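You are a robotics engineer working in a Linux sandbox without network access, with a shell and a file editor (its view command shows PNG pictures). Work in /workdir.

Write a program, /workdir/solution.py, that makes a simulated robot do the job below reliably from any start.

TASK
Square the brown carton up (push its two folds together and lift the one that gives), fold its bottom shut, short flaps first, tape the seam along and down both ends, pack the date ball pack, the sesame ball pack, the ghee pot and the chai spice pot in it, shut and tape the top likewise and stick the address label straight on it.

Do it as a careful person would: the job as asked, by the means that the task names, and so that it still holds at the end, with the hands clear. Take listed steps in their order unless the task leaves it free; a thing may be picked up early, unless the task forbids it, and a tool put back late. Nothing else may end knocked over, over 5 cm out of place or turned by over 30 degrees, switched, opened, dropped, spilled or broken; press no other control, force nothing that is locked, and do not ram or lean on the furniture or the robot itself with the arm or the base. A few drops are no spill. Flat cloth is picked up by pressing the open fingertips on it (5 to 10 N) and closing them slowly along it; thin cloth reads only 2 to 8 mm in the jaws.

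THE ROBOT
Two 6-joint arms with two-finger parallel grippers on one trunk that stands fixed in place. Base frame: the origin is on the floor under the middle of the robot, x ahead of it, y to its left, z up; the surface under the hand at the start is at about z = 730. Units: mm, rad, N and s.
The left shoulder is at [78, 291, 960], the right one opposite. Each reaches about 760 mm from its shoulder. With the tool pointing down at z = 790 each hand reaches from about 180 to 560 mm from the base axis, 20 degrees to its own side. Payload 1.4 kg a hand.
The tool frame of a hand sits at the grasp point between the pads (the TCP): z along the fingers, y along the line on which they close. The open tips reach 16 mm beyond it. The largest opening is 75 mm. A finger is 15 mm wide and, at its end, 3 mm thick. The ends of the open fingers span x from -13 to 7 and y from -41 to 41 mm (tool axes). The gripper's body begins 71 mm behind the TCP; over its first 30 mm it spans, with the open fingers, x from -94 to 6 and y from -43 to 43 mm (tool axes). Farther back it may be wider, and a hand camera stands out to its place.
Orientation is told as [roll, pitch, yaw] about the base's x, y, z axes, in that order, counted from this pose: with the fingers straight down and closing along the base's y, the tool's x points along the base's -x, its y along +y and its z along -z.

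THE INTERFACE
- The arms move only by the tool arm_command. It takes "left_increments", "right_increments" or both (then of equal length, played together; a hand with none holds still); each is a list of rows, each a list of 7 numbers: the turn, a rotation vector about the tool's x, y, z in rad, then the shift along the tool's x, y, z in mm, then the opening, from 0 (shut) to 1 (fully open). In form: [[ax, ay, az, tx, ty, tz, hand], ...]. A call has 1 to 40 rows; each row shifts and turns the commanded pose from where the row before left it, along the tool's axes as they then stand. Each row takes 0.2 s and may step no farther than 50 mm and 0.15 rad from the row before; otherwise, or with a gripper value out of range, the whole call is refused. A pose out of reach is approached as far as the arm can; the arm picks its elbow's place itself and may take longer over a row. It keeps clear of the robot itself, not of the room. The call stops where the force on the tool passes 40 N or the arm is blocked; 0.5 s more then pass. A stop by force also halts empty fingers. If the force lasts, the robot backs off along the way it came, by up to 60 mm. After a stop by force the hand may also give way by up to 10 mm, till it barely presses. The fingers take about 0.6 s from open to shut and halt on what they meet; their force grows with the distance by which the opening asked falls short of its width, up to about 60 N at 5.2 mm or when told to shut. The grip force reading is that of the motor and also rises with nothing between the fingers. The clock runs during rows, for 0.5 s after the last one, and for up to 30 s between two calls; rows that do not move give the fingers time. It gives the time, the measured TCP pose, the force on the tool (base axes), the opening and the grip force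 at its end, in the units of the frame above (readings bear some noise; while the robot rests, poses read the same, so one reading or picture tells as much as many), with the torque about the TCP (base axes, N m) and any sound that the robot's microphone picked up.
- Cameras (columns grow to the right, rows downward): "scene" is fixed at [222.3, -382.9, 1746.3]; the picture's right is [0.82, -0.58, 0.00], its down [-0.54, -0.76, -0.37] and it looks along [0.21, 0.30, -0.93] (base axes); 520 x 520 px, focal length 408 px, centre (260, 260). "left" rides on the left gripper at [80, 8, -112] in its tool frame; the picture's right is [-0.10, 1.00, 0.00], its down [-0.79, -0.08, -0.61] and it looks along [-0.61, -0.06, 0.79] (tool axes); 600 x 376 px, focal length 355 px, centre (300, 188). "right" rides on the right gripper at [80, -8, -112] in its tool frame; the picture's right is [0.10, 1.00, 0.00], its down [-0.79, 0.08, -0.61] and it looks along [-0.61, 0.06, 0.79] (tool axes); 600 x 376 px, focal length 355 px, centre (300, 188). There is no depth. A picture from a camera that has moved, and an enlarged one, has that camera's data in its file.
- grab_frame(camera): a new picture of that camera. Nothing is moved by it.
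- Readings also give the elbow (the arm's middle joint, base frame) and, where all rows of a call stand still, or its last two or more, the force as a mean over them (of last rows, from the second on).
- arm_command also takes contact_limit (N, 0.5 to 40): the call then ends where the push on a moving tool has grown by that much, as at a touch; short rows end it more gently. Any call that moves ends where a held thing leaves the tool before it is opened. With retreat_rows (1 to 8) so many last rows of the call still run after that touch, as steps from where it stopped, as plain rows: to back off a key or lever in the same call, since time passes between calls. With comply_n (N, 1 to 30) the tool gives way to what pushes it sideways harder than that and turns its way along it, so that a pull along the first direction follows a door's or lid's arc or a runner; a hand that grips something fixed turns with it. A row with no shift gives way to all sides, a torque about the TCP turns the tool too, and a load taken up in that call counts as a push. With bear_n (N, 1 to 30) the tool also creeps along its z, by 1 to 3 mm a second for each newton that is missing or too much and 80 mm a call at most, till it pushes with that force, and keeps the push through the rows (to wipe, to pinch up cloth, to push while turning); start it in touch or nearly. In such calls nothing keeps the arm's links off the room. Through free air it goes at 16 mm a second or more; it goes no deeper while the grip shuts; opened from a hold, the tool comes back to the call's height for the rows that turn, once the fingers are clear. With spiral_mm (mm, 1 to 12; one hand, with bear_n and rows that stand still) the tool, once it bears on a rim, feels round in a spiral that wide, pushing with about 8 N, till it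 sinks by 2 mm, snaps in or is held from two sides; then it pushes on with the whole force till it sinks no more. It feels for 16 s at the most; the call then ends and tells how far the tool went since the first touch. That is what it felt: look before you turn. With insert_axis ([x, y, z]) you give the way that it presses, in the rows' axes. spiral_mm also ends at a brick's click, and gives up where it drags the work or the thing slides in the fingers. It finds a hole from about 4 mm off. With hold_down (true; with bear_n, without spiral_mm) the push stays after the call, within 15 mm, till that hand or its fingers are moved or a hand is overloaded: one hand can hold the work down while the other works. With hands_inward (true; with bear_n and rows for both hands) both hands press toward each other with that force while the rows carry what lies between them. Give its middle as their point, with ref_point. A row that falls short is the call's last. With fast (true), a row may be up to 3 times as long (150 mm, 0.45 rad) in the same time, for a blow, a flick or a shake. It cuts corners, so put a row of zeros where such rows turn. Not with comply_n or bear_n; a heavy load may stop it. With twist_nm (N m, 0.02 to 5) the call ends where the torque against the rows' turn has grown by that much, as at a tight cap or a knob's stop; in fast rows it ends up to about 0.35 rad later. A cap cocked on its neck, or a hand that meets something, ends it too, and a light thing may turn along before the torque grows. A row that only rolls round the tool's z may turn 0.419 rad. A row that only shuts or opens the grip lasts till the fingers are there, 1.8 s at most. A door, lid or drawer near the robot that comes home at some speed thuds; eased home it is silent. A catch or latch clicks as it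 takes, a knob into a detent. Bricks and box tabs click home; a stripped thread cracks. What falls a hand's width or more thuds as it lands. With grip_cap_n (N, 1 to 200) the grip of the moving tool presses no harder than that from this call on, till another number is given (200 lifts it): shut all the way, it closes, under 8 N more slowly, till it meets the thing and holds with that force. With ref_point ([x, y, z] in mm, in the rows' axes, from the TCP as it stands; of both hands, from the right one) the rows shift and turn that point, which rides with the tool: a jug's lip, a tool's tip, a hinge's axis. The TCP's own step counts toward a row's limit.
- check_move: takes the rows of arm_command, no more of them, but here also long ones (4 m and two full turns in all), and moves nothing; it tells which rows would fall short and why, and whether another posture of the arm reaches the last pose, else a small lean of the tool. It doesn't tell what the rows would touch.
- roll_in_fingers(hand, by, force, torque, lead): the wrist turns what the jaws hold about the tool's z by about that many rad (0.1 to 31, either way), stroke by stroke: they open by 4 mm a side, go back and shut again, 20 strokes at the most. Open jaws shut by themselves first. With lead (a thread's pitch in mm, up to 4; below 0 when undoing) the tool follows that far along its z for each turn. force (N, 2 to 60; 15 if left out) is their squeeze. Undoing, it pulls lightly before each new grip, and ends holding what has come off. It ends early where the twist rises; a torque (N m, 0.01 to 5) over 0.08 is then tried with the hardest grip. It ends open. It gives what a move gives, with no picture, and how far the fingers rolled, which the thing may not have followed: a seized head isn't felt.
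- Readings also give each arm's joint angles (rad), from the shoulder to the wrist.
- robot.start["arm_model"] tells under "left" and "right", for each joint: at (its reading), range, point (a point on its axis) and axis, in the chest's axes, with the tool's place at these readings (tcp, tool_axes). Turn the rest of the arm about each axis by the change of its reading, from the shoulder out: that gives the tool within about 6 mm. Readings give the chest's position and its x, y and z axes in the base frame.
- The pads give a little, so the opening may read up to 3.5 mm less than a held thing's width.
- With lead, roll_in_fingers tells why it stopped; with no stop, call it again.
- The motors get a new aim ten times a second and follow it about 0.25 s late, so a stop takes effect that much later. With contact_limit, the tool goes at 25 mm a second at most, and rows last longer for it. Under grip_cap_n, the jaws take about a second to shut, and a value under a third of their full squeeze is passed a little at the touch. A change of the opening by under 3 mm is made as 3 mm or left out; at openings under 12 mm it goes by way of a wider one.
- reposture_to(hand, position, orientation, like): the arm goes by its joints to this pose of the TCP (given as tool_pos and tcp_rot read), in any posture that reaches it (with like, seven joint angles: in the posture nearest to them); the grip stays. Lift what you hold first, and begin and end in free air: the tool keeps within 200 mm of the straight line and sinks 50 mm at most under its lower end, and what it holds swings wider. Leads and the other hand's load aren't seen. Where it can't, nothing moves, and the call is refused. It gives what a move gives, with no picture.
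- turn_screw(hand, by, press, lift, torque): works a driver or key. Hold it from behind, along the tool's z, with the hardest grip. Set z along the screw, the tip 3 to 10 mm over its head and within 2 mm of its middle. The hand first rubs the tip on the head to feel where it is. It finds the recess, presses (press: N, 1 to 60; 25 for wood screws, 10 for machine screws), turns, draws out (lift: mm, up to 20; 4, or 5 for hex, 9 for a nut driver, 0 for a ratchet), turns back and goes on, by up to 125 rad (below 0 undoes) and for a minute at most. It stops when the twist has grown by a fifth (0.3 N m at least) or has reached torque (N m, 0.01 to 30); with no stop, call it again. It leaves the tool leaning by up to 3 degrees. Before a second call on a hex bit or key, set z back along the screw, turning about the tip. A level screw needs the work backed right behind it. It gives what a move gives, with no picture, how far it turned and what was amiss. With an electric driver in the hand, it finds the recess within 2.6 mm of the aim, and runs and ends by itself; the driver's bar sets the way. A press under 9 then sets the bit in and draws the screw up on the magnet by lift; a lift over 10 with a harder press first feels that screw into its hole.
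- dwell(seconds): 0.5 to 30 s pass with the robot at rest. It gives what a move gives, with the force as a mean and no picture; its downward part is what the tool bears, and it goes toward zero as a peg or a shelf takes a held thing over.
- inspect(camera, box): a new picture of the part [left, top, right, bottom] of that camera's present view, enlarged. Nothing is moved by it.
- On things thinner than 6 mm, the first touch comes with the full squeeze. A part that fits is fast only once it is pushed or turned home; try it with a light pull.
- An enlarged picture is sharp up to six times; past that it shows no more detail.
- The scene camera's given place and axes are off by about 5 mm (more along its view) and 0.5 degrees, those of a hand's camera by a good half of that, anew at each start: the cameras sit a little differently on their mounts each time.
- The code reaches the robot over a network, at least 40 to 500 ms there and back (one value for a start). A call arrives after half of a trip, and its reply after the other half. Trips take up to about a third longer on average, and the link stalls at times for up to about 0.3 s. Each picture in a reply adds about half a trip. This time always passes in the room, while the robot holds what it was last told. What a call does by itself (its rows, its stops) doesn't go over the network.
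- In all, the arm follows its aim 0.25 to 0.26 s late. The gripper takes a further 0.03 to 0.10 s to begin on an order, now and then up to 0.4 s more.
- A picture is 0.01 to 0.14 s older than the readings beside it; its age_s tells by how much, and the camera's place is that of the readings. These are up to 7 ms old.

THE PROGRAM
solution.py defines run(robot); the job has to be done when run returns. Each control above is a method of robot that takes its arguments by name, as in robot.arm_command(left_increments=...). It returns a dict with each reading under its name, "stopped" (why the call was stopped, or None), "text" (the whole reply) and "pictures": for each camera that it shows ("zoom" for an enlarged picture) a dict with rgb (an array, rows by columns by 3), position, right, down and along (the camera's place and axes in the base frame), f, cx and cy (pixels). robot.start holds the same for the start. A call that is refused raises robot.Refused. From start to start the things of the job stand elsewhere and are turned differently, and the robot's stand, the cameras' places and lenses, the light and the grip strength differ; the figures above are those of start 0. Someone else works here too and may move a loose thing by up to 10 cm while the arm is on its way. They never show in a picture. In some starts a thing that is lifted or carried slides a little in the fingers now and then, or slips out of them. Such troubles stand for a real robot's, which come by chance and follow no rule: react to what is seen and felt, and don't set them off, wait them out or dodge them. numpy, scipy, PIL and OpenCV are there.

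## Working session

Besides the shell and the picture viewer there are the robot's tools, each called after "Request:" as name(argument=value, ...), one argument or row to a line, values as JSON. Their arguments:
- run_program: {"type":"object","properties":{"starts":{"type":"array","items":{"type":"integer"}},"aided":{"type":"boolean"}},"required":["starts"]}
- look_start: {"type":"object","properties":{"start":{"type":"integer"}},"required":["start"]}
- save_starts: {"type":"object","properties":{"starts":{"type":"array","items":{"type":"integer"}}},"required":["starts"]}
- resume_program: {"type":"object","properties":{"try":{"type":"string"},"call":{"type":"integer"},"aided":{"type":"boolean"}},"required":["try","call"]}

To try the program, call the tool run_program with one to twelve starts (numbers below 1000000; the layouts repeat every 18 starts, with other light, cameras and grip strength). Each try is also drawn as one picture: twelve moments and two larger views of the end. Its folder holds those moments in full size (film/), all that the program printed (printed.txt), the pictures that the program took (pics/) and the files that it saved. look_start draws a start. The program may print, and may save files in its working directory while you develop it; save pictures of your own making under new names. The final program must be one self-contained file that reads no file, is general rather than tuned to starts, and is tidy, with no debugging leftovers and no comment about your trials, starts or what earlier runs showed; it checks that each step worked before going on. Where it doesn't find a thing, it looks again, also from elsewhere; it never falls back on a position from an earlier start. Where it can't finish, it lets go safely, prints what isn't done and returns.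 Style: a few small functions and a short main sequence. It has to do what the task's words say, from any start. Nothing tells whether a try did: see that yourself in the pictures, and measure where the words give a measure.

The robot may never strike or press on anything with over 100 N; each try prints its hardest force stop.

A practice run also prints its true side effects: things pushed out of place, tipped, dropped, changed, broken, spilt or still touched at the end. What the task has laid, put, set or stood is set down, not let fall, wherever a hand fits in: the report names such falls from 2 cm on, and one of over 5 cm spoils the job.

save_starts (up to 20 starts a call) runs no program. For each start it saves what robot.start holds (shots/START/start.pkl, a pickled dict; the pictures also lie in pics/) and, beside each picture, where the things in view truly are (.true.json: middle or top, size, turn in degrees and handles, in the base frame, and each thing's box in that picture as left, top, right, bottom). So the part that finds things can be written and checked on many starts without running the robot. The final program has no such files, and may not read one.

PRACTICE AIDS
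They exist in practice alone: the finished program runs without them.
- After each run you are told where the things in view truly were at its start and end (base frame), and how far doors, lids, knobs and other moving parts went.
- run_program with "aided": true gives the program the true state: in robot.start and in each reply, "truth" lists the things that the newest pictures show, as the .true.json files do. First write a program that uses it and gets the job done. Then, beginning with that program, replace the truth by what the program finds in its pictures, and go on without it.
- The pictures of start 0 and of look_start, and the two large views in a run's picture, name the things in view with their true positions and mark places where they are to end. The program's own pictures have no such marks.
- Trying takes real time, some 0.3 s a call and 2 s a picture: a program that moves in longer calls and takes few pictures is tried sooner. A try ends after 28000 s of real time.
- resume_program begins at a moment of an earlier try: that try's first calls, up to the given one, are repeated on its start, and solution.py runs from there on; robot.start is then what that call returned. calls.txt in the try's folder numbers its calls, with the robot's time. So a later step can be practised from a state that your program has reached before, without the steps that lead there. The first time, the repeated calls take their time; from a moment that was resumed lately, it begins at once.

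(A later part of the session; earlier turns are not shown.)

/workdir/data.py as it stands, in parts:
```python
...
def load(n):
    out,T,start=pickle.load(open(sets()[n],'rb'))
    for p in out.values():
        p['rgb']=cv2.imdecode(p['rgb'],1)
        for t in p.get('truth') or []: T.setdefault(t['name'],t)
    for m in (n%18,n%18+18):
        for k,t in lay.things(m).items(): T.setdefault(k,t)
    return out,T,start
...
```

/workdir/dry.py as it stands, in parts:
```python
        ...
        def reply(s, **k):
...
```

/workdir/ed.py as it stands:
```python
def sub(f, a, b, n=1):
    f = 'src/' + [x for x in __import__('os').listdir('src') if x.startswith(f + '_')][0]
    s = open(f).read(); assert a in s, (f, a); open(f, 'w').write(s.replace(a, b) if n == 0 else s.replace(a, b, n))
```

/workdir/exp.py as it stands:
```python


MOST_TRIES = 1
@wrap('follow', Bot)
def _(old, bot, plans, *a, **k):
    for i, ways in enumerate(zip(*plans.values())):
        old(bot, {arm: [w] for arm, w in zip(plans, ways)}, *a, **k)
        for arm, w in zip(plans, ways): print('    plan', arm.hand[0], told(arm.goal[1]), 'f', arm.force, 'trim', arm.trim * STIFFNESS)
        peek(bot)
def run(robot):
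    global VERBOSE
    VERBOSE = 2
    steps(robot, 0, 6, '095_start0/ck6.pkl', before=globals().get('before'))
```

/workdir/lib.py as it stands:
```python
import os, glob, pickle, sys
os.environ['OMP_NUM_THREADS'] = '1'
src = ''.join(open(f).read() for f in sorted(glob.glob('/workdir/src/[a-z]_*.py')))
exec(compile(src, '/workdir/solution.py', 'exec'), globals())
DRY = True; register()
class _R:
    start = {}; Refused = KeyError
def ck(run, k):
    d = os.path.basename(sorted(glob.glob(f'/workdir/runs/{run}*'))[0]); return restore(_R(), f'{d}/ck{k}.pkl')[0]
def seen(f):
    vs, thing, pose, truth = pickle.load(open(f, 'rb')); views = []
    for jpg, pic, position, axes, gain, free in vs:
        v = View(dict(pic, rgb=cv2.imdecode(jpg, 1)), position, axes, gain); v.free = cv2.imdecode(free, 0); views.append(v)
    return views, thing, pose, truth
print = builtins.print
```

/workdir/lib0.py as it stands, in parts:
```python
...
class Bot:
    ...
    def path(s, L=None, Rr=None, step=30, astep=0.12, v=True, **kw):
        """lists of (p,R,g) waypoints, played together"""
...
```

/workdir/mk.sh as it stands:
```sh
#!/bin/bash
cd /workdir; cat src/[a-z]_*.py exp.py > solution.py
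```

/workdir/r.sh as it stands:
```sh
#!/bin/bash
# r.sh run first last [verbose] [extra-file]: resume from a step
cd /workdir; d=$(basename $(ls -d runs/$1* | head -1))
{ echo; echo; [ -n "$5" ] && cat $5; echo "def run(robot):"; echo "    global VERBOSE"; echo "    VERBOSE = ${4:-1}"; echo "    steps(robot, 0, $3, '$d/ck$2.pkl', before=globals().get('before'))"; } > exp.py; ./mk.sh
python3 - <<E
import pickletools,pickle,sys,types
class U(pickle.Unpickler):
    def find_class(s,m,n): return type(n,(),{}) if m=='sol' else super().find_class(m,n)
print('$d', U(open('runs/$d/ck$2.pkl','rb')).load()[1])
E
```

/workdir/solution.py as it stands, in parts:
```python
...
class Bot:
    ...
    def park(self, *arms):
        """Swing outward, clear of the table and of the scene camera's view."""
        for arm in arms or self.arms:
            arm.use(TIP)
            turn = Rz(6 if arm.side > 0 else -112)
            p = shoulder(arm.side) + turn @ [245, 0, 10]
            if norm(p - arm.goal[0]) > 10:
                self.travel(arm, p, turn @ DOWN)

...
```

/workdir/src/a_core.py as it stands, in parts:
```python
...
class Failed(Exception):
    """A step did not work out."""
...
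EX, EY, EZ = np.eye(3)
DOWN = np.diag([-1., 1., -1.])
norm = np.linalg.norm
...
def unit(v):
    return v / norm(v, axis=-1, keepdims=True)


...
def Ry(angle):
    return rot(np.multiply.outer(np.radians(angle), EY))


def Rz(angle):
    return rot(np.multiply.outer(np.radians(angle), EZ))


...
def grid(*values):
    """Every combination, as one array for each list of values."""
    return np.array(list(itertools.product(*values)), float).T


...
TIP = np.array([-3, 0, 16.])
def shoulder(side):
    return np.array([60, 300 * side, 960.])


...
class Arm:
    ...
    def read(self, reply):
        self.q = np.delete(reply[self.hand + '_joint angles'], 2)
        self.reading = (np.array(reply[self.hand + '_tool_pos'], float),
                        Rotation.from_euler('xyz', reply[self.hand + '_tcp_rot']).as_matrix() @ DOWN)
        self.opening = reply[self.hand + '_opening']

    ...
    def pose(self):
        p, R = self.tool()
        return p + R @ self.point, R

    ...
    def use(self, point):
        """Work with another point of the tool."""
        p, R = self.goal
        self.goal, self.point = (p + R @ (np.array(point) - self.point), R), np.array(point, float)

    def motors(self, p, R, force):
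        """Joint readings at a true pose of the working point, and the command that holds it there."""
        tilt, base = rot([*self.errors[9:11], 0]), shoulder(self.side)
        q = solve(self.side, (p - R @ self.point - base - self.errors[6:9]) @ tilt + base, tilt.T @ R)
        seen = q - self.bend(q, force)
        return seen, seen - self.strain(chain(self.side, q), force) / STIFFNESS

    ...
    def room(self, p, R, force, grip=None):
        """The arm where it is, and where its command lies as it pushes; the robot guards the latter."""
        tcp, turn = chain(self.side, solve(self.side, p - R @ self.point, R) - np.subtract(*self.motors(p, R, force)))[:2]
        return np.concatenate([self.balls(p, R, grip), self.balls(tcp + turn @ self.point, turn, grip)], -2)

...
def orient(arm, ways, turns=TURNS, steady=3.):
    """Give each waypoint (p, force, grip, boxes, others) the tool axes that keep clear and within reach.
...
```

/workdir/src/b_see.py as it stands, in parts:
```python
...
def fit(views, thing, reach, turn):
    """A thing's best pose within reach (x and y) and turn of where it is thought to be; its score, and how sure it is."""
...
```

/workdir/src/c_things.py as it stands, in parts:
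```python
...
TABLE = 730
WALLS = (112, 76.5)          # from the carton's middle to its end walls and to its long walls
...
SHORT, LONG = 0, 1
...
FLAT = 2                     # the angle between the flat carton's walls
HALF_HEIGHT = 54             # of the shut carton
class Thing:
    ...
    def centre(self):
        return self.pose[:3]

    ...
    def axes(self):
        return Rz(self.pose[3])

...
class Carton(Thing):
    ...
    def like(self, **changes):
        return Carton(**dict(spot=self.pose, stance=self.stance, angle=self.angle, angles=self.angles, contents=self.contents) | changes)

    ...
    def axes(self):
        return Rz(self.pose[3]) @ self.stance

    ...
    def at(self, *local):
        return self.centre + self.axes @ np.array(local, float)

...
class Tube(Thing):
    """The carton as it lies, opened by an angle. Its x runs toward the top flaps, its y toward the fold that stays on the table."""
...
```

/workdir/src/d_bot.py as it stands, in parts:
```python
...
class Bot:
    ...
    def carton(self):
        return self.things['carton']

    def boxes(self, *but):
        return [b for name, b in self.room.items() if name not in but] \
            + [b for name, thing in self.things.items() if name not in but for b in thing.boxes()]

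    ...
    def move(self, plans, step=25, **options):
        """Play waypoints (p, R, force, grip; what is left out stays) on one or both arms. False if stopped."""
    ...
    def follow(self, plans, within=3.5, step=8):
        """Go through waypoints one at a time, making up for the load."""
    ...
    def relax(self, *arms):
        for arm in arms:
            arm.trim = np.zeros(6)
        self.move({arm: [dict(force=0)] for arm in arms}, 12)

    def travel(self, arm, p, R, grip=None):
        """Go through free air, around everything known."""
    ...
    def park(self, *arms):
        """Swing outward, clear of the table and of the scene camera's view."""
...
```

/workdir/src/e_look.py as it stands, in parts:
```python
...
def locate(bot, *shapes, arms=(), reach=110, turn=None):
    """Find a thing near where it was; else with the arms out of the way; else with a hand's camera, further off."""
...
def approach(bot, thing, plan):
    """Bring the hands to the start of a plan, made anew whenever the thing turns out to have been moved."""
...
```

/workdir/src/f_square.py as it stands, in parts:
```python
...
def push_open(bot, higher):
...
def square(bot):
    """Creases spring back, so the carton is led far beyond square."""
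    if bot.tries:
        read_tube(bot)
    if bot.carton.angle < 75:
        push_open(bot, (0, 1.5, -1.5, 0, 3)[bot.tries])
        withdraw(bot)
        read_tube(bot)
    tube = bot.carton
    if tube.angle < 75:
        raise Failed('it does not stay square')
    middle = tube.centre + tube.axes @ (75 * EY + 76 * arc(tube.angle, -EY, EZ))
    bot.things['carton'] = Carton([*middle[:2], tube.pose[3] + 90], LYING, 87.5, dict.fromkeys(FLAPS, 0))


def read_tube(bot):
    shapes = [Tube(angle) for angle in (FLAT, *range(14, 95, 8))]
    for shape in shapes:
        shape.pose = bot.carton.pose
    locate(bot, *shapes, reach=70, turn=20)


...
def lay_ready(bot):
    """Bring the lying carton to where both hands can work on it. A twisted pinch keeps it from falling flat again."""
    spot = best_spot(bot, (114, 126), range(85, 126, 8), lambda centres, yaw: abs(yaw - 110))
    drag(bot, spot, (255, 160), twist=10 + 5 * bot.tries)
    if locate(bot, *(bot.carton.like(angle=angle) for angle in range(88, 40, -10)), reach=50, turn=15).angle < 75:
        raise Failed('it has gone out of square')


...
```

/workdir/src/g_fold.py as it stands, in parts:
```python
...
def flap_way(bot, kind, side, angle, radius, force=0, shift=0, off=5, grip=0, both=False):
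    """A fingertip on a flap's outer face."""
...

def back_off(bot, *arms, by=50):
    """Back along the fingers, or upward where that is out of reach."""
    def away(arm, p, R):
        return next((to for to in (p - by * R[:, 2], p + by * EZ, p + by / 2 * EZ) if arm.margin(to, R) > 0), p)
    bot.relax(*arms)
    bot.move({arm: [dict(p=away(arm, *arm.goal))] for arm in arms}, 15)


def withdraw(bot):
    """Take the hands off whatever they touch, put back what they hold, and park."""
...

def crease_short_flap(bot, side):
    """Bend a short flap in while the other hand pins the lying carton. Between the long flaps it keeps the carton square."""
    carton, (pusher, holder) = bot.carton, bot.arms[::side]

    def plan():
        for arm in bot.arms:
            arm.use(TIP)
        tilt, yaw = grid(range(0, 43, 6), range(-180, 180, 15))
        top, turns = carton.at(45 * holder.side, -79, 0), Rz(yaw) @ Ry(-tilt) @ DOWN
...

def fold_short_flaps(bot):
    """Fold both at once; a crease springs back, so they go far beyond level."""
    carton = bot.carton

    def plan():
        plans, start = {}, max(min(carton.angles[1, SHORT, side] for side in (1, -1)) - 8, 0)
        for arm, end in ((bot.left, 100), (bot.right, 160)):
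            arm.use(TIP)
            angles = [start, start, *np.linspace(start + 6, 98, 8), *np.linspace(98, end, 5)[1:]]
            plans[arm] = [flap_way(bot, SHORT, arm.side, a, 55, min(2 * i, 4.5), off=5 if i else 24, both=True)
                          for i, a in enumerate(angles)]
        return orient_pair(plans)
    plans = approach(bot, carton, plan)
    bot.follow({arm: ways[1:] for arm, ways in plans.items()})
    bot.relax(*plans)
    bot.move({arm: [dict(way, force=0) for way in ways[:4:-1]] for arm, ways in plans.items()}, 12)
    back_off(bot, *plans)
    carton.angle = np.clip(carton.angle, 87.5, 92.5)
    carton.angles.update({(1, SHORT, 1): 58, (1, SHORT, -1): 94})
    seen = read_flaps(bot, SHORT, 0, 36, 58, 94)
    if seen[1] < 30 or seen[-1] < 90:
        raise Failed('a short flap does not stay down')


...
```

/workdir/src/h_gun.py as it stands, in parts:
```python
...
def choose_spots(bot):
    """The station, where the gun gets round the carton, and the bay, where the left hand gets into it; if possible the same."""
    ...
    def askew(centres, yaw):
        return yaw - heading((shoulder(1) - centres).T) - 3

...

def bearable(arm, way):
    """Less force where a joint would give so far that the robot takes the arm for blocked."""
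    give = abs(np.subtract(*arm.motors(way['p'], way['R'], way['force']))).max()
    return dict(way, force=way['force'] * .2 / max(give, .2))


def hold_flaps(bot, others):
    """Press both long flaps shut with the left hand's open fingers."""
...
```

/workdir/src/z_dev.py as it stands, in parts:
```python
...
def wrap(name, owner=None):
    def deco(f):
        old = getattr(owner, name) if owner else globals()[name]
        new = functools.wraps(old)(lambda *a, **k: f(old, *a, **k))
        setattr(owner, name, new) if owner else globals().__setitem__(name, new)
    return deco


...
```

```bash
cd /workdir; cat > t.py <<E
from ed import sub
sub('f', """    shapes = [Tube(angle) for angle in (FLAT, *range(14, 95, 8))]
    for shape in shapes:
        shape.pose = bot.carton.pose
    locate(bot, *shapes, reach=70, turn=20)
""", """    \"\"\"Look into the carton's near end to see how far it is open.\"\"\"
    tube, shapes = bot.carton, [Tube(angle) for angle in (FLAT, *range(14, 75, 6), *range(78, 95, 4))]
    for shape in shapes:
        shape.pose = tube.pose
    bot.travel(bot.right, np.r_[max(tube.centre[0] - 140, 230), tube.centre[1] + 60, TABLE + 215], DOWN, 1)
    locate(bot, *shapes, arms=[bot.right], reach=70, turn=20)
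""")
sub('f', """        push_open(bot, (0, 1.5, -1.5, 0, 3)[bot.tries])
        withdraw(bot)
""", """        push_open(bot, (0, 1.5, -1.5, 0, 3)[bot.tries])
        withdraw(bot)
""")
sub('h', """def bearable(arm, way):
    \"\"\"Less force where a joint would give so far that the robot takes the arm for blocked.\"\"\"
    give = abs(np.subtract(*arm.motors(way['p'], way['R'], way['force']))).max()
    return dict(way, force=way['force'] * .2 / max(give, .2))


""", "")
sub('g', """def back_off(bot""", """def bearable(arm, way):
    \"\"\"Less force where the joints would give so far that the robot takes the arm for blocked.\"\"\"
    give = norm(np.subtract(*arm.motors(way['p'], way['R'], way['force'])))
    return dict(way, force=way['force'] * .22 / max(give, .22))


def back_off(bot""")
s = open('src/g_fold.py').read()
a, b = s.index('def crease_short_flap'), s.index('def fold_short_flaps')
s = s[:a] + '''def crease_ways(bot, pusher, holder):
    for arm in bot.arms:
        arm.use(TIP)
    tilt, yaw = grid(range(0, 43, 3), range(-180, 180, 15))
    pin = [dict(p=bot.carton.at(50 * holder.side, -79, 0) + h * EZ, force=-f * EZ, bear=EZ * (f > 0), grip=.7, boxes=bot.boxes(),
                turns=Rz(yaw) @ Ry(-tilt) @ DOWN, cost=tilt / 12) for h, f in ((45, 0), (5, 0), (0, 8), (0, 18))]
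    orient(holder, pin, steady=50)
    pin[-1] = bearable(holder, pin[-1])
    others = holder.room(pin[-1]['p'], pin[-1]['R'], pin[-1]['force'], .7)
    push = [dict(flap_way(bot, SHORT, pusher.side, a, 55, min(2.3 * i, 4.5), 20, 4 if i else 25), others=others)
            for i, a in enumerate((0, 0, 12, 24, 36, 48, 60, 72))]
    orient(pusher, push)
    return {holder: pin, pusher: push}


def crease_short_flap(bot, side):
    """Bend a short flap in while the other hand pins the lying carton square. Between the long flaps it then keeps it so."""
    if bot.tries:
        lay_ready(bot)
    carton, (pusher, holder) = bot.carton, bot.arms[::side]
    pin, push = approach(bot, carton, lambda: crease_ways(bot, pusher, holder)).values()
    angle = max(range(84, 95, 2), key=lambda angle: fit(bot.views, carton.like(angle=angle), 8, 2)[1])
    along, felt = carton.axes[:, 0], 0
    top = pin[-1]['p'] + 2 * WALLS[1] * np.cos(np.radians(angle + side)) * along
    bot.follow({holder: pin[1:2]})
    bot.move({holder: [*pin[2:], dict(p=top)]}, 8)
    for way in push[1:]:
        bot.follow({pusher: [way], holder: [dict(p=top, force=pin[-1]['force'] - .4 * (way['force'] @ along) * along, bear=EZ)]})
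        felt = max(felt, pusher.felt() @ unit(way['force']))
    if felt < 2.5 or holder.pose()[0][2] < top[2] - 15:
        raise Failed('the flap has not been bent')
    bot.relax(pusher)
    bot.move({pusher: [dict(way, force=0) for way in push[-2::-1]]}, 15)
    back_off(bot, holder)
    carton.angle, carton.angles[1, SHORT, side] = 87, 36
    bot.park()


''' + s[b:]
open('src/g_fold.py', 'w').write(s)
E
python3 t.py; cat src/i_pack.py src/j_label.py; grep -B12 -A8 'FAILED #11' runs/095_start3/log.txt | cut -c1-200;  grep -B8 -A12 'FAILED #11' runs/095_start9/log.txt | cut -c1-200
```

```text
# ---------------------------------------------------------------- packing

FLOOR = -44


def count_in(bot, thing, floor):
    """Count a thing among the carton's contents if it was let go between its walls."""
    carton = bot.carton
    x, y, _ = (thing.centre - carton.centre) @ carton.axes
    if abs(x) < WALLS[0] and abs(y) < WALLS[1]:
        carton.contents.append(box((x, y, floor + thing.size[2] / 2), thing.size, carton.axes.T @ thing.axes))
        del bot.things[thing.name]


def stow_ways(bot, thing, at, turn, xs, y, floor, yaws):
    """Down between the flaps, leaning as the hand needs room; at the end the thing is almost level."""
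    carton, ways = bot.carton, []
    length, width, height = thing.size
    boxes = bot.boxes('carton', 'table', thing.name) + carton.boxes()[:-4]
    for h in (130 - floor + 15, 110 - floor * .75, 75 - floor * .5, 40 - floor * .25, 25, 0):
        free = h / 160
        leans = np.linspace(-1, 1, 5)
        x, dy, lean, pitch, yaw = grid(xs, (0, -y * free / 2), leans * (13 + 12 * free), leans * (450 / length + 4 + 22 * free), yaws)
        axes = carton.axes @ Rx(lean) @ Ry(pitch) @ Rz(yaw)
        low = abs(axes[:, 2]) @ thing.size / 2
        centres = carton.centre + np.column_stack([x, y + dy, floor + low + h]) @ carton.axes.T
        ways.append(dict(p=centres + axes @ at, turns=axes @ turn, boxes=boxes, grip=(width + 3) / 75,
                         cost=(low - height / 2) / (4 if h == 0 else 40)))
    return ways


def plan_packing(bot, thing, side, floor):
    """The hold that serves both to take a thing and to stow it."""
    left, plans = bot.left, []
    length, width, height = thing.size
    round_ = length == width
    left.use(np.zeros(3))
    for tilt in ((0, 15, 30, 42) if round_ else (25, 32, 39, 46)):
        turn = Ry(-tilt) @ DOWN
        at = np.array([0 if round_ else length / 2 - 14, 0, height / 2 - 19]) - turn @ TIP * [not round_, 0, 1]
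        way, lean, skew = grid(range(0, 360, 15), [0], [0]) if round_ else grid((0, 180), range(-24, 25, 8), range(-16, 17, 8))
        axes = thing.axes @ Rz(way)
        take = [dict(p=thing.centre + axes @ at + h * EZ, turns=axes @ Rx(lean) @ Rz(skew) @ turn, cost=abs(lean) / 8 + abs(skew) / 4,
                     grip=(width + 20) / 75, boxes=bot.boxes(thing.name, 'board')) for h in (60, 0)]
        cost = orient(left, take, steady=50)
        left.hold(thing, at, turn)
        stow = stow_ways(bot, thing, at, turn, (0, 20, 40) if round_ else (-22, -12, 0), 32 * side, floor,
                         range(0, 360, 20) if round_ else (176, 180, 184))
        plans.append((cost + orient(left, stow), take, stow, (at, turn)))
        left.empty()
    return min(plans, key=lambda plan: plan[0])[1:]


def pack(bot, name):
    """The packs go side by side on the floor, the pots on them."""
    left, number, chosen = bot.left, GOODS.index(name), {}
    floor = FLOOR + 38 * (number > 1)
    if name in bot.things:
        count_in(bot, bot.things[name], floor)
    if name not in bot.things:
        return
    bring(bot, bot.bay)
    thing = bot.things[name]
    width = thing.size[1]

    def plan():
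        take, chosen['stow'], chosen['hold'] = plan_packing(bot, thing, (1, -1)[number % 2], floor)
        return {left: take}
    bot.follow({left: approach(bot, thing, plan)[left][1:]}, 1.5, 12)
    stow = chosen['stow']
    grasp(bot, left, thing, *chosen['hold'], width, 18)
    bot.travel(left, stow[0]['p'], stow[0]['R'])
    bot.follow({left: [dict(way, grip=0) for way in stow]}, 2.5, 12)
    if left.pose()[0][2] > left.goal[0][2] + 12:
        raise Failed(f'the {name} does not go down')
    count_in(bot, bot.note_release(left), floor)
    bot.jaws(left, width + 12)
    bot.follow({left: [dict(p=way['p'], R=way['R']) for way in stow[-2::-1]]}, 5, 12)


def pull_packs(bot):
    """Draw both packs toward the left end, where the hand had no room for them, so that the right flap can fold in."""
    carton, left = bot.carton, bot.left
    left.use(TIP)
    tilt, yaw = grid(range(30, 60, 4), (176, 180, 184))
    boxes = bot.boxes('carton', 'table') + carton.boxes()[2:-4]
    stops = ((-90, 150), (-95, 100), (-99, 50), (-101, 5), (-101, -24), (-84, -24), (-68, -24), (-76, -20), (-80, 20), (-85, 80), (-85, 150))
    ways = [dict(p=carton.at(x, 0, z), grip=56 / 75, boxes=boxes) for x, z in stops]
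    orient(left, ways, carton.axes @ Rz(yaw) @ Ry(-tilt) @ DOWN)
    bot.start({left: ways})
    bot.follow({left: ways[1:]}, 2.5, 12)
    carton.contents = [box((8, 32 * side, FLOOR + 19), 2 * half) for side, (_, half, _) in zip((1, -1), carton.contents)]


# ---------------------------------------------------------------- the label

PINCHED = 13                 # how far the fingertips reach onto the label's end
LABEL_SIDE = -31             # from the seam to the label's middle


def label_turn(way, pitch, skew, roll):
    """Tool axes for holding a label that runs this way and slopes down by `pitch`; it bends only about its width."""
    return Rz(way) @ Ry(pitch) @ Rz(skew) @ Ry(-90) @ Rz(roll) @ DOWN


def plan_label(bot, label):
    carton, left, plans = bot.carton, bot.left, []
    seam, boxes = -carton.axes[:, 0], bot.boxes()
    end, far = label.centre + (PINCHED - 57) * label.axes[:, 0], carton.at(-52, LABEL_SIDE, HALF_HEIGHT)
    for pitch, skew, roll in zip(*grid((8, 16, 24, 32), range(-60, 16, 15), (90, -90))):
        R = label_turn(label.pose[3], pitch, skew, roll)
        take = [dict(p=end - d * R[:, 2] + h * EZ, R=R, grip=.36, boxes=boxes) for d, h in ((40, 6), (15, 0), (0, 0))]
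        R = label_turn(heading(seam), 30, skew, roll)
        lay = [dict(p=far - (114 - PINCHED) * arc(slope, seam, -EZ) + h * EZ, R=R, grip=0, boxes=boxes)
               for slope, h in ((38, 22), (38, 0), (28, 0), (17, 0), (6, 0))]
        cost = pitch / 12 + sum(risk(left.margin(w['p'], w['R']), left.slack(**w)) for w in (take[0], take[-1], lay[0], lay[-1]))
        plans.append((cost, take, lay))
    return min(plans, key=lambda plan: plan[0])[1:]


def dab(bot, spots):
    """Press the label on with the right fingertips, spot by spot; wiping would drag the carton along."""
    carton, right = bot.carton, bot.right
    right.use(TIP)
    ways = [dict(p=carton.at(x, LABEL_SIDE + y, HALF_HEIGHT + 1 + h), force=-f * EZ, bear=EZ * (f > 0), grip=0,
                 boxes=bot.boxes(), others=bot.other(right)) for x, y in spots for h, f in ((14, 0), (0, 8))]
    orient(right, ways, steady=30)
    bot.travel(right, ways[0]['p'] + 20 * EZ, ways[0]['R'], 0)
    for above, on in zip(ways[::2], ways[1::2]):
        if right.force.any():
            bot.go(right, 6, p=right.goal[0] + 14 * EZ, force=0)
        bot.follow({right: [above]})
        bot.go(right, 5, **on)


def stick_label(bot):
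    bring(bot, bot.station, loose=2)
    left, label, chosen = bot.left, bot.things['label'], {}
    label.solids = label.solids[:1]
    left.use(TIP)

    def plan():
        take, chosen['lay'] = plan_label(bot, label)
        return {left: take}
    take, lay = approach(bot, label, plan)[left], chosen['lay']
    bot.follow({left: take[1:]}, 1.5)
    bot.go(left, grip=0)
    bot.move({left: [dict(p=take[-1]['p'] + h * EZ - d * label.axes[:, 0]) for d, h in ((3, 20), (12, 50), (25, 95))]}, 5)
    left.held = np.array([(*(TIP + (d * label.axes @ Ry(10)[:, 0]) @ take[0]['R']), 30) for d in (30, 60, 85)])
    bot.start({left: lay})
    left.empty()
    bot.follow({left: lay[1:]}, 2, 5)
    dab(bot, [(-42, 0), (-10, 0)])
    bot.go(left, p=left.goal[0] + 6 * EZ, grip=12 / 75)
    bot.follow({left: [dict(p=left.goal[0] - d * left.goal[1][:, 2]) for d in (15, 30, 45)]}, 3, 4)
    bot.park(left)
    back_off(bot, bot.right, by=20)
    dab(bot, [(20, 0), (46, 24), (46, -24), (0, -24), (-42, -24), (-42, 24), (0, 24)])
    back_off(bot, bot.right)
    find_label(bot)


def find_label(bot):
    """The turn of the label on the carton."""
    bot.park()
    carton = locate(bot, bot.carton)
    label = Thing('label on the carton', 0, [box((0, 0, 0), (114, 76, 1))], [(rectangle(0 * EZ, 57 * EX, 38 * EY), 'white')])
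    label.pose = np.append(carton.at(0, LABEL_SIDE, HALF_HEIGHT), carton.pose[3])
    return locate(bot, label, reach=40).pose[3] - carton.pose[3]


def check_label(bot):
    if abs(find_label(bot)) > 8:
        raise Failed('it is crooked')
  see 498 carton sure 1.8 [ 424 -198  856  126] moved [0 0 0 0]
  T 498  c[ 426 -197  856] d[-1 -2  0] r[ 0  0 -1] w87.4 up[89 94 52 52] dn[0 ? ? ?]
  !! 538 heard: rip, rip
  !! 546 heard: rip, rip
  !! 550 heard: rip, rip
  !! 584 heard: snap
#10 tape the bottom @461 t1250 cpu 22 m 0.16 s 6 g 22  rips 19 snaps 1
  see 602 carton sure 1.9 [ 440 -200  856  132] moved [16 -3  0  6]
  T 602  c[ 440 -196  856] d[ 3 -3  0] r[0 0 0] w87.5 up[0 1 ? 1] dn[90 94 ? 90]
  see 609 carton sure 1.9 [ 438 -199  856  132] moved [-1  2  0  0]
  T 609  c[ 441 -197  856] d[ 0 -3  0] r[ 0  0 -1] w87.5 up[0 1 ? ?] dn[90 94 90 ?]
  see 630 carton sure 2.1 [ 394 -230  809  130] moved [-36 -30  27   2] best 3 92.5 of [167, 189, 150, 216]
  FAILED #11 @630 it does not stand that way up ['turn_over:1308', 'stand:1300']
    630  l [282.5 400.  972. ] e [ 0.5 -3.5  2. ] [-0.2  0.1 -0.2] F [-0.1  0.4 -1.6] o 0.0
    630  r [ -29.5 -536.1  969.2] e [ 2.3 -8.9 -0.8] [-0.2 -0.3  0.6] F [-0.4  0.5  0. ] o 0.0
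Trouble while trying to turn the carton over: it does not stand that way up
  see 643 carton sure 1.9 [ 394 -230  809  129] moved [0 0 0 0]
  T 643  c[ 396 -229  809] d[ 0 -2  0] r[0 1 0] w87.4 up[0 1 ? ?] dn[90 92 90 ?]
  see 664 carton sure 2.7 [ 437 -198  782  127] moved [ 7  2  0 -1] best 0 92.5 of [352, 150, 124, 150]
#11 turn the carton over @595 t1423 cpu 43 m 0.10 s 3 g 18 
  see 666 carton sure 2.7 [ 437 -198  782  127] moved [0 0 0 1]
  see 490 carton sure 2.2 [ 479 -113  856  139] moved [0 0 0 0]
  T 490  c[ 480 -114  856] d[-1  0  0] r[0 0 0] w87.6 up[89 97 53 45] dn[0 ? ? ?]
  !! 531 heard: rip, rip
  !! 539 heard: rip, rip
  !! 566 heard: snap
#10 tape the bottom @472 t1143 cpu 15 m 0.16 s 6 g 25  rips 17 snaps 1
  see 586 carton sure 1.8 [ 483 -112  856  142] moved [4 1 0 4]
  T 586  c[ 484 -114  856] d[-2  1  0] r[ 0  0 -1] w87.4 up[0 -0 ? 1] dn[90 96 ? ?]
  FAILED #11 @591 a hand is held up ['turn_over:1308', 'stand:1295', 'lead:1239', 'follow:792']
    591  l [391.2 -27.3 819.9] e [-0.5  0.3 -2.1] [0.  0.6 0.1] F [ 1.2 -1.   0.2] o 0.0
    591  r [ 571.4 -178.5  786.7] e [-18.5  -1.6 -28.5] [ 0.6  6.3 -0.7] F [-2.2  0.6  0.3] o 0.0
  T 592 f591 c[ 482 -106  857] d[ 5 -4  1] r[0 0 1] w87.4 up[0 2 1 1] dn[90 96 ? ?]
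Trouble while trying to turn the carton over: a hand is held up
  see 603 carton sure 1.7 [ 480 -104  856  144] moved [-4  8  0  1]
  T 603  c[ 480 -105  856] d[-1  1  0] r[ 0  0 -1] w87.4 up[0 2 1 ?] dn[90 96 90 ?]
  see 625 carton sure 2.6 [475 -90 782 136] moved [ 5 10  0 -2] best 0 92.5 of [291, 193, 171, 213]
#11 turn the carton over @579 t1267 cpu 29 m -0.19r[ 607 -190  815] s -7r[ 583 -162  893] g 9r[ 573 -203  832] <<<
  see 627 carton sure 2.6 [474 -90 782 137] moved [0 0 0 0]
  see 632 date b sure 2.0 [329 115 761 -79] moved [ 1  0  0 -2] true-seen [ 0 -3  0] 1
#12 pack the date ball pack @626 t1328 cpu 4 m 0.16 s -4l[ 499 -156  770] g 32 
  T 666 s12 c[472 -95 782] d[-1  5  0] r[0 0 1] w87.4 up[0 1 1 1] dn[? 90 90 90]
```

```bash
cd /workdir; python3 - <<E
from ed import sub
sub('h', """        total = 2 * np.minimum(askew(centres, yaw), 0) ** 2 + abs(yaw - 130)
""", """        stretch = norm(centres - WALLS[0] * Rz(yaw)[:, :, 0] - [*shoulder(-1)[:2], TABLE], axis=1)
        total = 2 * np.minimum(askew(centres, yaw), 0) ** 2 + abs(yaw - 130) + 2 * np.maximum(stretch - 475, 0)
""")
E
cat > t.py <<E
from lib import *
LAY = pickle.load(open('v/lay.pkl', 'rb'))
for run in sorted(glob.glob('runs/095*')+glob.glob('runs/093*')):
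    if not os.path.exists(run+'/ck5.pkl'): continue
    bot=ck(run[5:],5); a=(bot.station,bot.bay); choose_spots(bot); print(run,*a,'->',bot.station,bot.bay, round(norm(bot.station[:2]-shoulder(1)[:2])))
E
python3 t.py
cat > x.py <<E
MOST_TRIES = 1
@wrap('heed', Bot)
def _(old, bot, reply, moved):
    r = old(bot, reply, moved)
    if bot.right.load and bot.right.point.any():
        c = bot.carton; p = (bot.right.pose()[0] - c.centre) @ c.axes - HALF_HEIGHT * EZ
        print('     ', bot.robot.n, p, bot.right.felt() @ c.axes, re.findall('heard.*', reply['text']))
    return r
E
./r.sh 095_start12 10 10 1 x.py
```

```text
runs/093_start0 [ 450. -100.  136.] [ 450. -100.  136.] -> [ 450. -130.  134.] [ 450. -130.  134.] 581
runs/093_start1 [ 410. -250.  120.] [ 330. -180.  124.] -> [ 410. -250.  120.] [ 330. -180.  124.] 652
runs/093_start12 [ 450. -100.  136.] [ 450. -100.  136.] -> [ 450. -130.  134.] [ 450. -130.  134.] 581
runs/093_start13 [ 450. -100.  136.] [ 450. -100.  136.] -> [ 450. -130.  134.] [ 450. -130.  134.] 581
runs/093_start14 [ 450. -100.  136.] [ 450. -100.  136.] -> [ 450. -130.  134.] [ 450. -130.  134.] 581
runs/093_start15 [ 450. -100.  136.] [ 450. -100.  136.] -> [ 450. -130.  134.] [ 450. -130.  134.] 581
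runs/093_start4 [ 450. -100.  136.] [ 450. -100.  136.] -> [ 450. -130.  134.] [ 450. -130.  134.] 581
runs/093_start9 [ 450. -100.  136.] [ 450. -100.  136.] -> [ 450. -130.  134.] [ 450. -130.  134.] 581
runs/095_start0 [ 450. -100.  136.] [ 450. -100.  136.] -> [ 450. -130.  134.] [ 450. -130.  134.] 581
runs/095_start12 [ 450. -100.  136.] [ 450. -100.  136.] -> [ 450. -130.  134.] [ 450. -130.  134.] 581
runs/095_start15 [ 450. -100.  136.] [ 450. -100.  136.] -> [ 450. -130.  134.] [ 450. -130.  134.] 581
runs/095_start16 [ 490. -230.  130.] [ 320. -120.  124.] -> [ 450. -240.  126.] [ 320. -120.  124.] 666
runs/095_start3 [ 430. -200.  128.] [ 330. -160.  124.] -> [ 430. -200.  128.] [ 330. -160.  124.] 622
runs/095_start4 [ 450. -100.  136.] [ 450. -100.  136.] -> [ 450. -130.  134.] [ 450. -130.  134.] 581
runs/095_start5 [ 450. -100.  136.] [ 450. -100.  136.] -> [ 450. -120.  134.] [ 450. -120.  134.] 573
runs/095_start9 [ 470. -100.  138.] [ 470. -100.  138.] -> [ 450. -130.  134.] [ 450. -130.  134.] 581
095_start12 418
```

```bash
cd /workdir; sed -i 's/np.maximum(stretch - 475, 0)/np.maximum(stretch - 490, 0)/' src/h_gun.py; python3 t.py | cut -c1-20,60-; ./r.sh 095_start12 10 10 1 x.py
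```

```text
runs/093_start0 [ 45[ 450. -100.  136.] [ 450. -100.  136.] 559
runs/093_start1 [ 41[ 410. -250.  120.] [ 330. -180.  124.] 652
runs/093_start12 [ 4 [ 450. -100.  136.] [ 450. -100.  136.] 559
runs/093_start13 [ 4 [ 450. -100.  136.] [ 450. -100.  136.] 559
runs/093_start14 [ 4 [ 450. -100.  136.] [ 450. -100.  136.] 559
runs/093_start15 [ 4 [ 450. -100.  136.] [ 450. -100.  136.] 559
runs/093_start4 [ 45[ 450. -100.  136.] [ 450. -100.  136.] 559
runs/093_start9 [ 45[ 450. -100.  136.] [ 450. -100.  136.] 559
runs/095_start0 [ 45[ 450. -100.  136.] [ 450. -100.  136.] 559
runs/095_start12 [ 4 [ 450. -100.  136.] [ 450. -100.  136.] 559
runs/095_start15 [ 4 [ 450. -100.  136.] [ 450. -100.  136.] 559
runs/095_start16 [ 4 [ 450. -240.  126.] [ 320. -120.  124.] 666
runs/095_start3 [ 43[ 430. -200.  128.] [ 330. -160.  124.] 622
runs/095_start4 [ 45[ 450. -100.  136.] [ 450. -100.  136.] 559
runs/095_start5 [ 45[ 450. -100.  136.] [ 450. -100.  136.] 559
runs/095_start9 [ 47[ 450. -110.  136.] [ 450. -110.  136.] 566
095_start12 418
```

Request:
resume_program(
  try="095_start12",
  call=418,
  aided=true,
)

```text
start 12: the program ran to its end; ended at 999 s after 126 calls; force stops 0; side effects: none; picture: runs/097_start12/film.png
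truly, at the start (base frame, mm): date ball pack middle [545.0, 310.0, 761.0], turned -17.0 degrees; brown carton inside top [459.0, -127.0, 808.0], turned -97.0 degrees; sesame ball pack middle [520.0, 229.0, 761.0], turned -17.0 degrees; ghee pot middle [448.0, 152.0, 763.0], turned -17.0 degrees; chai spice pot middle [534.0, 125.0, 761.0], turned -17.0 degrees; address label middle [716.0, 37.0, 805.0], turned -78.0 degrees; brown carton left bottom flap middle [423.0, -87.0, 738.0], turned to 0.0 degrees (shut 90.0, open 0.0); brown carton front bottom flap middle [415.0, -122.0, 732.0], turned to 0.0 degrees (shut 90.0, open 0.0); brown carton back bottom flap middle [396.0, -270.0, 741.0], turned to 0.0 degrees (shut 90.0, open 0.0); brown carton left wall middle [507.0, -98.0, 738.0], turned to 2.0 degrees (shut 90.0, open 0.0); brown carton back wall middle [484.0, -281.0, 741.0], turned to 178.0 degrees (shut 90.0, open 0.0); brown carton left top flap middle [591.0, -108.0, 738.0], turned to 0.0 degrees (shut 90.0, open 0.0); brown carton front top flap middle [591.0, -143.0, 732.0], turned to 0.0 degrees (shut 90.0, open 0.0); brown carton back top flap middle [573.0, -292.0, 741.0], turned to 0.0 degrees (shut 90.0, open 0.0); order board middle [515.0, 214.0, 736.0], turned -17.0 degrees
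truly, at the end (base frame, mm): brown carton middle [403.0, -166.0, 856.0], turned -41.0 degrees; date ball pack middle [545.0, 310.0, 761.0], turned -17.0 degrees; brown carton inside top [453.0, -108.0, 901.0], turned -41.0 degrees; sesame ball pack middle [520.0, 229.0, 761.0], turned -17.0 degrees; ghee pot middle [448.0, 152.0, 763.0], turned -17.0 degrees; chai spice pot middle [534.0, 125.0, 761.0], turned -17.0 degrees; address label middle [716.0, 37.0, 805.0], turned -78.0 degrees; order board middle [515.0, 214.0, 736.0], turned -17.0 degrees; brown carton left wall middle [371.0, -37.0, 856.0], turned to 87.4 degrees (shut 90.0, open 0.0); brown carton left bottom flap middle [399.0, -63.0, 903.0], turned to 89.9 degrees (shut 90.0, open 0.0); brown carton left top flap middle [371.0, -37.0, 772.0], turned to 0.0 degrees (shut 90.0, open 0.0); brown carton back wall middle [508.0, -54.0, 856.0], turned to 92.6 degrees (shut 90.0, open 0.0); brown carton back bottom flap middle [483.0, -83.0, 907.0], turned to 90.1 degrees (shut 90.0, open 0.0)
truly, parts that move: brown carton left bottom flap turns from 90 (shut) to 0 (open) degrees: 0 at the start, 0 to 102.4 on the way, 89.9 at the end; brown carton front bottom flap turns from 90 (shut) to 0 (open) degrees: 0 at the start, -4.3 to 90.6 on the way, 90.2 at the end; brown carton back bottom flap turns from 90 (shut) to 0 (open) degrees: 0 at the start, -4.1 to 90.3 on the way, 90.1 at the end; brown carton left wall turns from 90 (shut) to 0 (open) degrees: 2 at the start, 2 to 135 on the way, 87.4 at the end; brown carton back wall turns from 90 (shut) to 0 (open) degrees: 178 at the start, 45 to 178 on the way, 92.6 at the end; brown carton left top flap turns from 90 (shut) to 0 (open) degrees: 0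 at the start, 0 to 0 on the way, 0 at the end; brown carton front top flap turns from 90 (shut) to 0 (open) degrees: 0 at the start, 0 to 6.6 on the way, 1.5 at the end; brown carton back top flap turns from 90 (shut) to 0 (open) degrees: 0 at the start, -1.4 to 1.6 on the way, 0 at the end
END 11 @ 544
```

```bash
cd /workdir; cut -c1-130 runs/097_start12/log.txt | sed -n '8,200p' | awk 'NR<24 || /heard|#/'; grep -A12 'see 457' runs/095_start12/log.txt | cut -c1-120
```

```text
      454 [-312.6  112.   -68.8] [0.6 1.2 0.3] []
      455 [-312.6  112.   -68.8] [0.6 1.2 0.3] []
      456 [-312.6  112.   -68.8] [0.6 1.2 0.3] []
  see 458 carton sure 1.7 [452 -99 856 136] moved [0 0 0 0]
  T 458  c[ 452 -107  856] d[-5  6  0] r[ 0  0 -1] w87.4 up[89 94 52 45] dn[0 ? ? ?]
      459 [-312.2  112.4  -68.8] [0.6 1.2 0.3] []
      460 [-312.2  112.4  -68.8] [0.6 1.2 0.3] []
      461 [-312.2  112.4  -68.8] [0.6 1.2 0.3] []
      462 [-312.5  112.8  -68.8] [0.6 1.  0.2] []
      463 [-312.5  112.8  -68.8] [0.6 1.  0.2] []
      464 [-312.5  112.8  -68.8] [0.6 1.  0.2] []
      465 [-159.8   -1.7  -43.5] [ 0.   0.3 -0.9] []
      466 [-161.2   -1.1  -46.4] [ 0.1  0.6 -1. ] []
      467 [-160.2   -0.   -48.5] [ 0.1  0.7 -1. ] []
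      468 [-160.2    0.   -48.9] [ 0.1  0.8 -0.9] []
      469 [-135.7    0.9  -52.1] [0.1 0.7 0.2] []
      470 [-134.5   -1.3  -48.8] [0.1 1.2 0.1] []
      471 [-125.3    1.1  -48.9] [ 2.   0.6 -0.1] []
      472 [-127.6    0.6  -50.1] [5.1 1.1 0.2] ['heard: rip']
      473 [-127.3    0.9  -33.5] [5.1 2.1 1.1] ['heard: rip']
      474 [-127.4    1.6  -29.2] [5.2 1.3 1.2] []
      475 [-127.6    0.8   -9.9] [5.2 1.5 1.3] ['heard: rip']
      476 [-116.    -1.4   12.9] [-0.1  1.2 -0.3] ['heard: rip']
      485 [-85.2   0.7   6.8] [ 0.9  1.3 -6.8] ['heard: rip']
      488 [-42.4   1.1   6.9] [ 1.1  1.4 -6.4] ['heard: rip']
      489 [-17.9  -0.1   7.4] [ 0.9  1.4 -6.5] ['heard: rip']
  !! 496 heard: rip, rip
      496 [14.5  0.7  7.9] [ 0.7  0.7 -6.4] ['heard: rip, rip']
      500 [34.5 -0.9  7.1] [ 0.7  0.7 -6.4] ['heard: rip']
  !! 502 heard: rip, rip
      502 [72.7  1.2  7. ] [-0.1 -0.9 -7.9] ['heard: rip, rip']
  !! 503 heard: rip, rip
      503 [100.9   1.3   7.1] [ 0.  -0.8 -7.9] ['heard: rip, rip']
      514 [119.3   3.7 -16.8] [-5.  -0.7 -2.4] ['heard: rip']
      518 [114.3  -5.3  -3.5] [-6.4 -2.3 -5.3] ['heard: rip']
      519 [118.5   0.7 -35.3] [-6.  -1.6 -3.9] ['heard: rip']
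  !! 531 heard: snap
      531 [218.8  -0.3  -2.7] [-0.1  0.4 -1.4] ['heard: snap']
#10 tape the bottom @418 t999 cpu 21 m 0.13 s 7 g 23  rips 17 snaps 1
  see 457 carton sure 1.6 [453 -98 856 135] moved [0 1 0 0]
  T 457  c[ 453 -105  856] d[-6  5  0] r[ 0  0 -2] w87.4 up[89 94 53 45] dn[0 ? ? ?]
  !! 483 heard: snap, rip
```

```bash
cd /workdir; cut -c1-130 runs/097_start12/log.txt | grep -E '^ +(47[5-9]|4[89].|5[01].|52[0-4]) '; grep -A1 -E '^ *T ' runs/097_start12/log.txt | tail -3
```

```text
      475 [-127.6    0.8   -9.9] [5.2 1.5 1.3] ['heard: rip']
      476 [-116.    -1.4   12.9] [-0.1  1.2 -0.3] ['heard: rip']
      477 [-115.8    0.     8.9] [-0.1  0.7 -0.4] []
      478 [-118.7   -1.6   19.2] [-0.2  1.2 -0.5] []
      479 [-120.5    1.    20.7] [-0.   0.7 -0.9] []
      480 [-121.6   -1.4   20.3] [ 0.   0.9 -0.6] []
      481 [-103.6   -0.5   16.4] [-0.1  0.6 -0.6] []
      482 [-100.2    4.7    5.6] [-0.   0.4 -1.6] []
      483 [-101.7    0.4    6.3] [ 0.   0.5 -1.7] []
      484 [-104.4   -1.7    6.8] [ 0.1  1.1 -7.4] []
      485 [-85.2   0.7   6.8] [ 0.9  1.3 -6.8] ['heard: rip']
      486 [-82.7   0.5   6.7] [ 1.3  1.5 -6.2] []
      487 [-76.1  -0.5   7.1] [ 1.4  1.6 -6. ] []
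      488 [-42.4   1.1   6.9] [ 1.1  1.4 -6.4] ['heard: rip']
      489 [-17.9  -0.1   7.4] [ 0.9  1.4 -6.5] ['heard: rip']
      490 [-17.9  -0.1   7.4] [ 0.9  1.4 -6.5] []
      491 [-17.9  -0.1   7.4] [ 0.9  1.4 -6.5] []
      492 [-17.6  -0.1   7.4] [ 0.9  1.3 -6.6] []
      493 [-17.6  -0.1   7.4] [ 0.9  1.3 -6.6] []
      494 [-17.6  -0.1   7.4] [ 0.9  1.3 -6.6] []
      495 [-16.8  -0.4   7.4] [ 0.9  1.5 -6.4] []
      496 [14.5  0.7  7.9] [ 0.7  0.7 -6.4] ['heard: rip, rip']
      497 [14.1  0.8  7.1] [ 0.3  0.3 -6.8] []
      498 [13.9  0.9  7.1] [-0.  -0.4 -7.6] []
      499 [13.4  0.9  6.9] [-0.2 -0.7 -7.8] []
      500 [34.5 -0.9  7.1] [ 0.7  0.7 -6.4] ['heard: rip']
      501 [37.1 -0.2  6.5] [ 1.2  1.3 -5.7] []
      502 [72.7  1.2  7. ] [-0.1 -0.9 -7.9] ['heard: rip, rip']
      503 [100.9   1.3   7.1] [ 0.  -0.8 -7.9] ['heard: rip, rip']
      504 [105.5  -0.7   6.5] [-0.1 -0.6 -2.1] []
      505 [122.   -2.5  11. ] [-1.  -0.9 -1.5] []
      506 [119.   -1.4  14.6] [-0.6 -0.3 -1.1] []
      507 [133.9  -3.1  13.6] [-1.1 -0.6 -1.6] []
      508 [131.8  -1.2  12.6] [-1.3 -1.  -2. ] []
      509 [132.4  -0.2  -7.4] [-1.2 -0.9 -1.4] []
      510 [118.1   3.1  -2.7] [-2.3 -0.7 -1.7] []
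      511 [117.5   1.7  -3. ] [-3.3 -1.9 -3.5] []
      512 [118.2  -1.9  -2.9] [-3.1 -1.5 -4. ] []
      513 [120.5  -3.   -5.3] [-4. -2. -5.] []
      514 [119.3   3.7 -16.8] [-5.  -0.7 -2.4] ['heard: rip']
      515 [119.5   3.2 -16.2] [-4.5 -0.2 -1.2] []
      516 [119.1   3.  -13.9] [-4.5 -0.5 -0.5] []
      517 [118.2   1.1  -8.5] [-4.8 -0.9 -1. ] []
      518 [114.3  -5.3  -3.5] [-6.4 -2.3 -5.3] ['heard: rip']
      519 [118.5   0.7 -35.3] [-6.  -1.6 -3.9] ['heard: rip']
      520 [118.8   0.3 -34.8] [-4.9 -0.1 -2.4] []
      521 [117.9   2.1 -33.1] [-4.2  0.2 -1.2] []
      522 [118.    0.5 -46.1] [-4.4 -0.3 -1.1] []
      523 [118.7   1.  -49. ] [-2.1 -1.5 -2.3] []
      524 [135.6  -2.9 -49.7] [-0.6 -0.4 -1.4] []
--
  T 544 s10 c[ 455 -111  856] d[-11   7   0] r[0 0 2] w87.4 up[90 ? ? 90] dn[0 ? ? ?]
END 11 @ 544
```

```bash
cd /workdir; ./r.sh 095_start12 10 10 1 x.py; sed -i 's/Rz(6 if arm.side/Rz(25 if arm.side/; s/way\[.force.\] \* .22 \/ max(give, .22)/way["force"] * .2 \/ max(give, .2)/; s/give = norm(np.subtract(\*arm.motors(way\[.p.\], way\[.R.\], way\[.force.\])))/give = abs(np.subtract(*arm.motors(way["p"], way["R"], way["force"]))).max()/' solution.py; grep -n 'give = \|Rz(25 if' solution.py
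```

```text
095_start12 418
820:            turn = Rz(25 if arm.side > 0 else -112)
1344:    give = abs(np.subtract(*arm.motors(way["p"], way["R"], way["force"]))).max()
```

Request:
resume_program(
  try="095_start12",
  call=418,
  aided=true,
)

```text
start 12: the program ran to its end; ended at 1001 s after 122 calls; force stops 0; side effects: none; picture: runs/098_start12/film.png
truly, at the start (base frame, mm): date ball pack middle [545.0, 310.0, 761.0], turned -17.0 degrees; brown carton inside top [459.0, -127.0, 808.0], turned -97.0 degrees; sesame ball pack middle [520.0, 229.0, 761.0], turned -17.0 degrees; ghee pot middle [448.0, 152.0, 763.0], turned -17.0 degrees; chai spice pot middle [534.0, 125.0, 761.0], turned -17.0 degrees; address label middle [716.0, 37.0, 805.0], turned -78.0 degrees; brown carton left bottom flap middle [423.0, -87.0, 738.0], turned to 0.0 degrees (shut 90.0, open 0.0); brown carton front bottom flap middle [415.0, -122.0, 732.0], turned to 0.0 degrees (shut 90.0, open 0.0); brown carton back bottom flap middle [396.0, -270.0, 741.0], turned to 0.0 degrees (shut 90.0, open 0.0); brown carton left wall middle [507.0, -98.0, 738.0], turned to 2.0 degrees (shut 90.0, open 0.0); brown carton back wall middle [484.0, -281.0, 741.0], turned to 178.0 degrees (shut 90.0, open 0.0); brown carton left top flap middle [591.0, -108.0, 738.0], turned to 0.0 degrees (shut 90.0, open 0.0); brown carton front top flap middle [591.0, -143.0, 732.0], turned to 0.0 degrees (shut 90.0, open 0.0); brown carton back top flap middle [573.0, -292.0, 741.0], turned to 0.0 degrees (shut 90.0, open 0.0); order board middle [515.0, 214.0, 736.0], turned -17.0 degrees
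truly, at the end (base frame, mm): brown carton middle [393.0, -161.0, 856.0], turned -45.0 degrees; date ball pack middle [545.0, 310.0, 761.0], turned -17.0 degrees; brown carton inside top [447.0, -106.0, 901.0], turned -45.0 degrees; sesame ball pack middle [520.0, 229.0, 761.0], turned -17.0 degrees; ghee pot middle [448.0, 152.0, 763.0], turned -17.0 degrees; chai spice pot middle [534.0, 125.0, 761.0], turned -17.0 degrees; address label middle [716.0, 37.0, 805.0], turned -78.0 degrees; order board middle [515.0, 214.0, 736.0], turned -17.0 degrees
truly, parts that move: brown carton left bottom flap turns from 90 (shut) to 0 (open) degrees: 0 at the start, 0 to 90 on the way, 89.9 at the end; brown carton front bottom flap turns from 90 (shut) to 0 (open) degrees: 0 at the start, 0 to 90.3 on the way, 90.2 at the end; brown carton back bottom flap turns from 90 (shut) to 0 (open) degrees: 0 at the start, 0 to 90.3 on the way, 90.2 at the end; brown carton left wall turns from 90 (shut) to 0 (open) degrees: 2 at the start, 2 to 87.5 on the way, 87.4 at the end; brown carton back wall turns from 90 (shut) to 0 (open) degrees: 178 at the start, 92.5 to 178 on the way, 92.6 at the end; brown carton left top flap turns from 90 (shut) to 0 (open) degrees: 0 at the start, 0 to 0 on the way, 0 at the end; brown carton front top flap turns from 90 (shut) to 0 (open) degrees: 0 at the start, 0 to 1 on the way, 1 at the end; brown carton back top flap turns from 90 (shut) to 0 (open) degrees: 0 at the start, -0.1 to 1.1 on the way, 0.1 at the end
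END 11 @ 540
```

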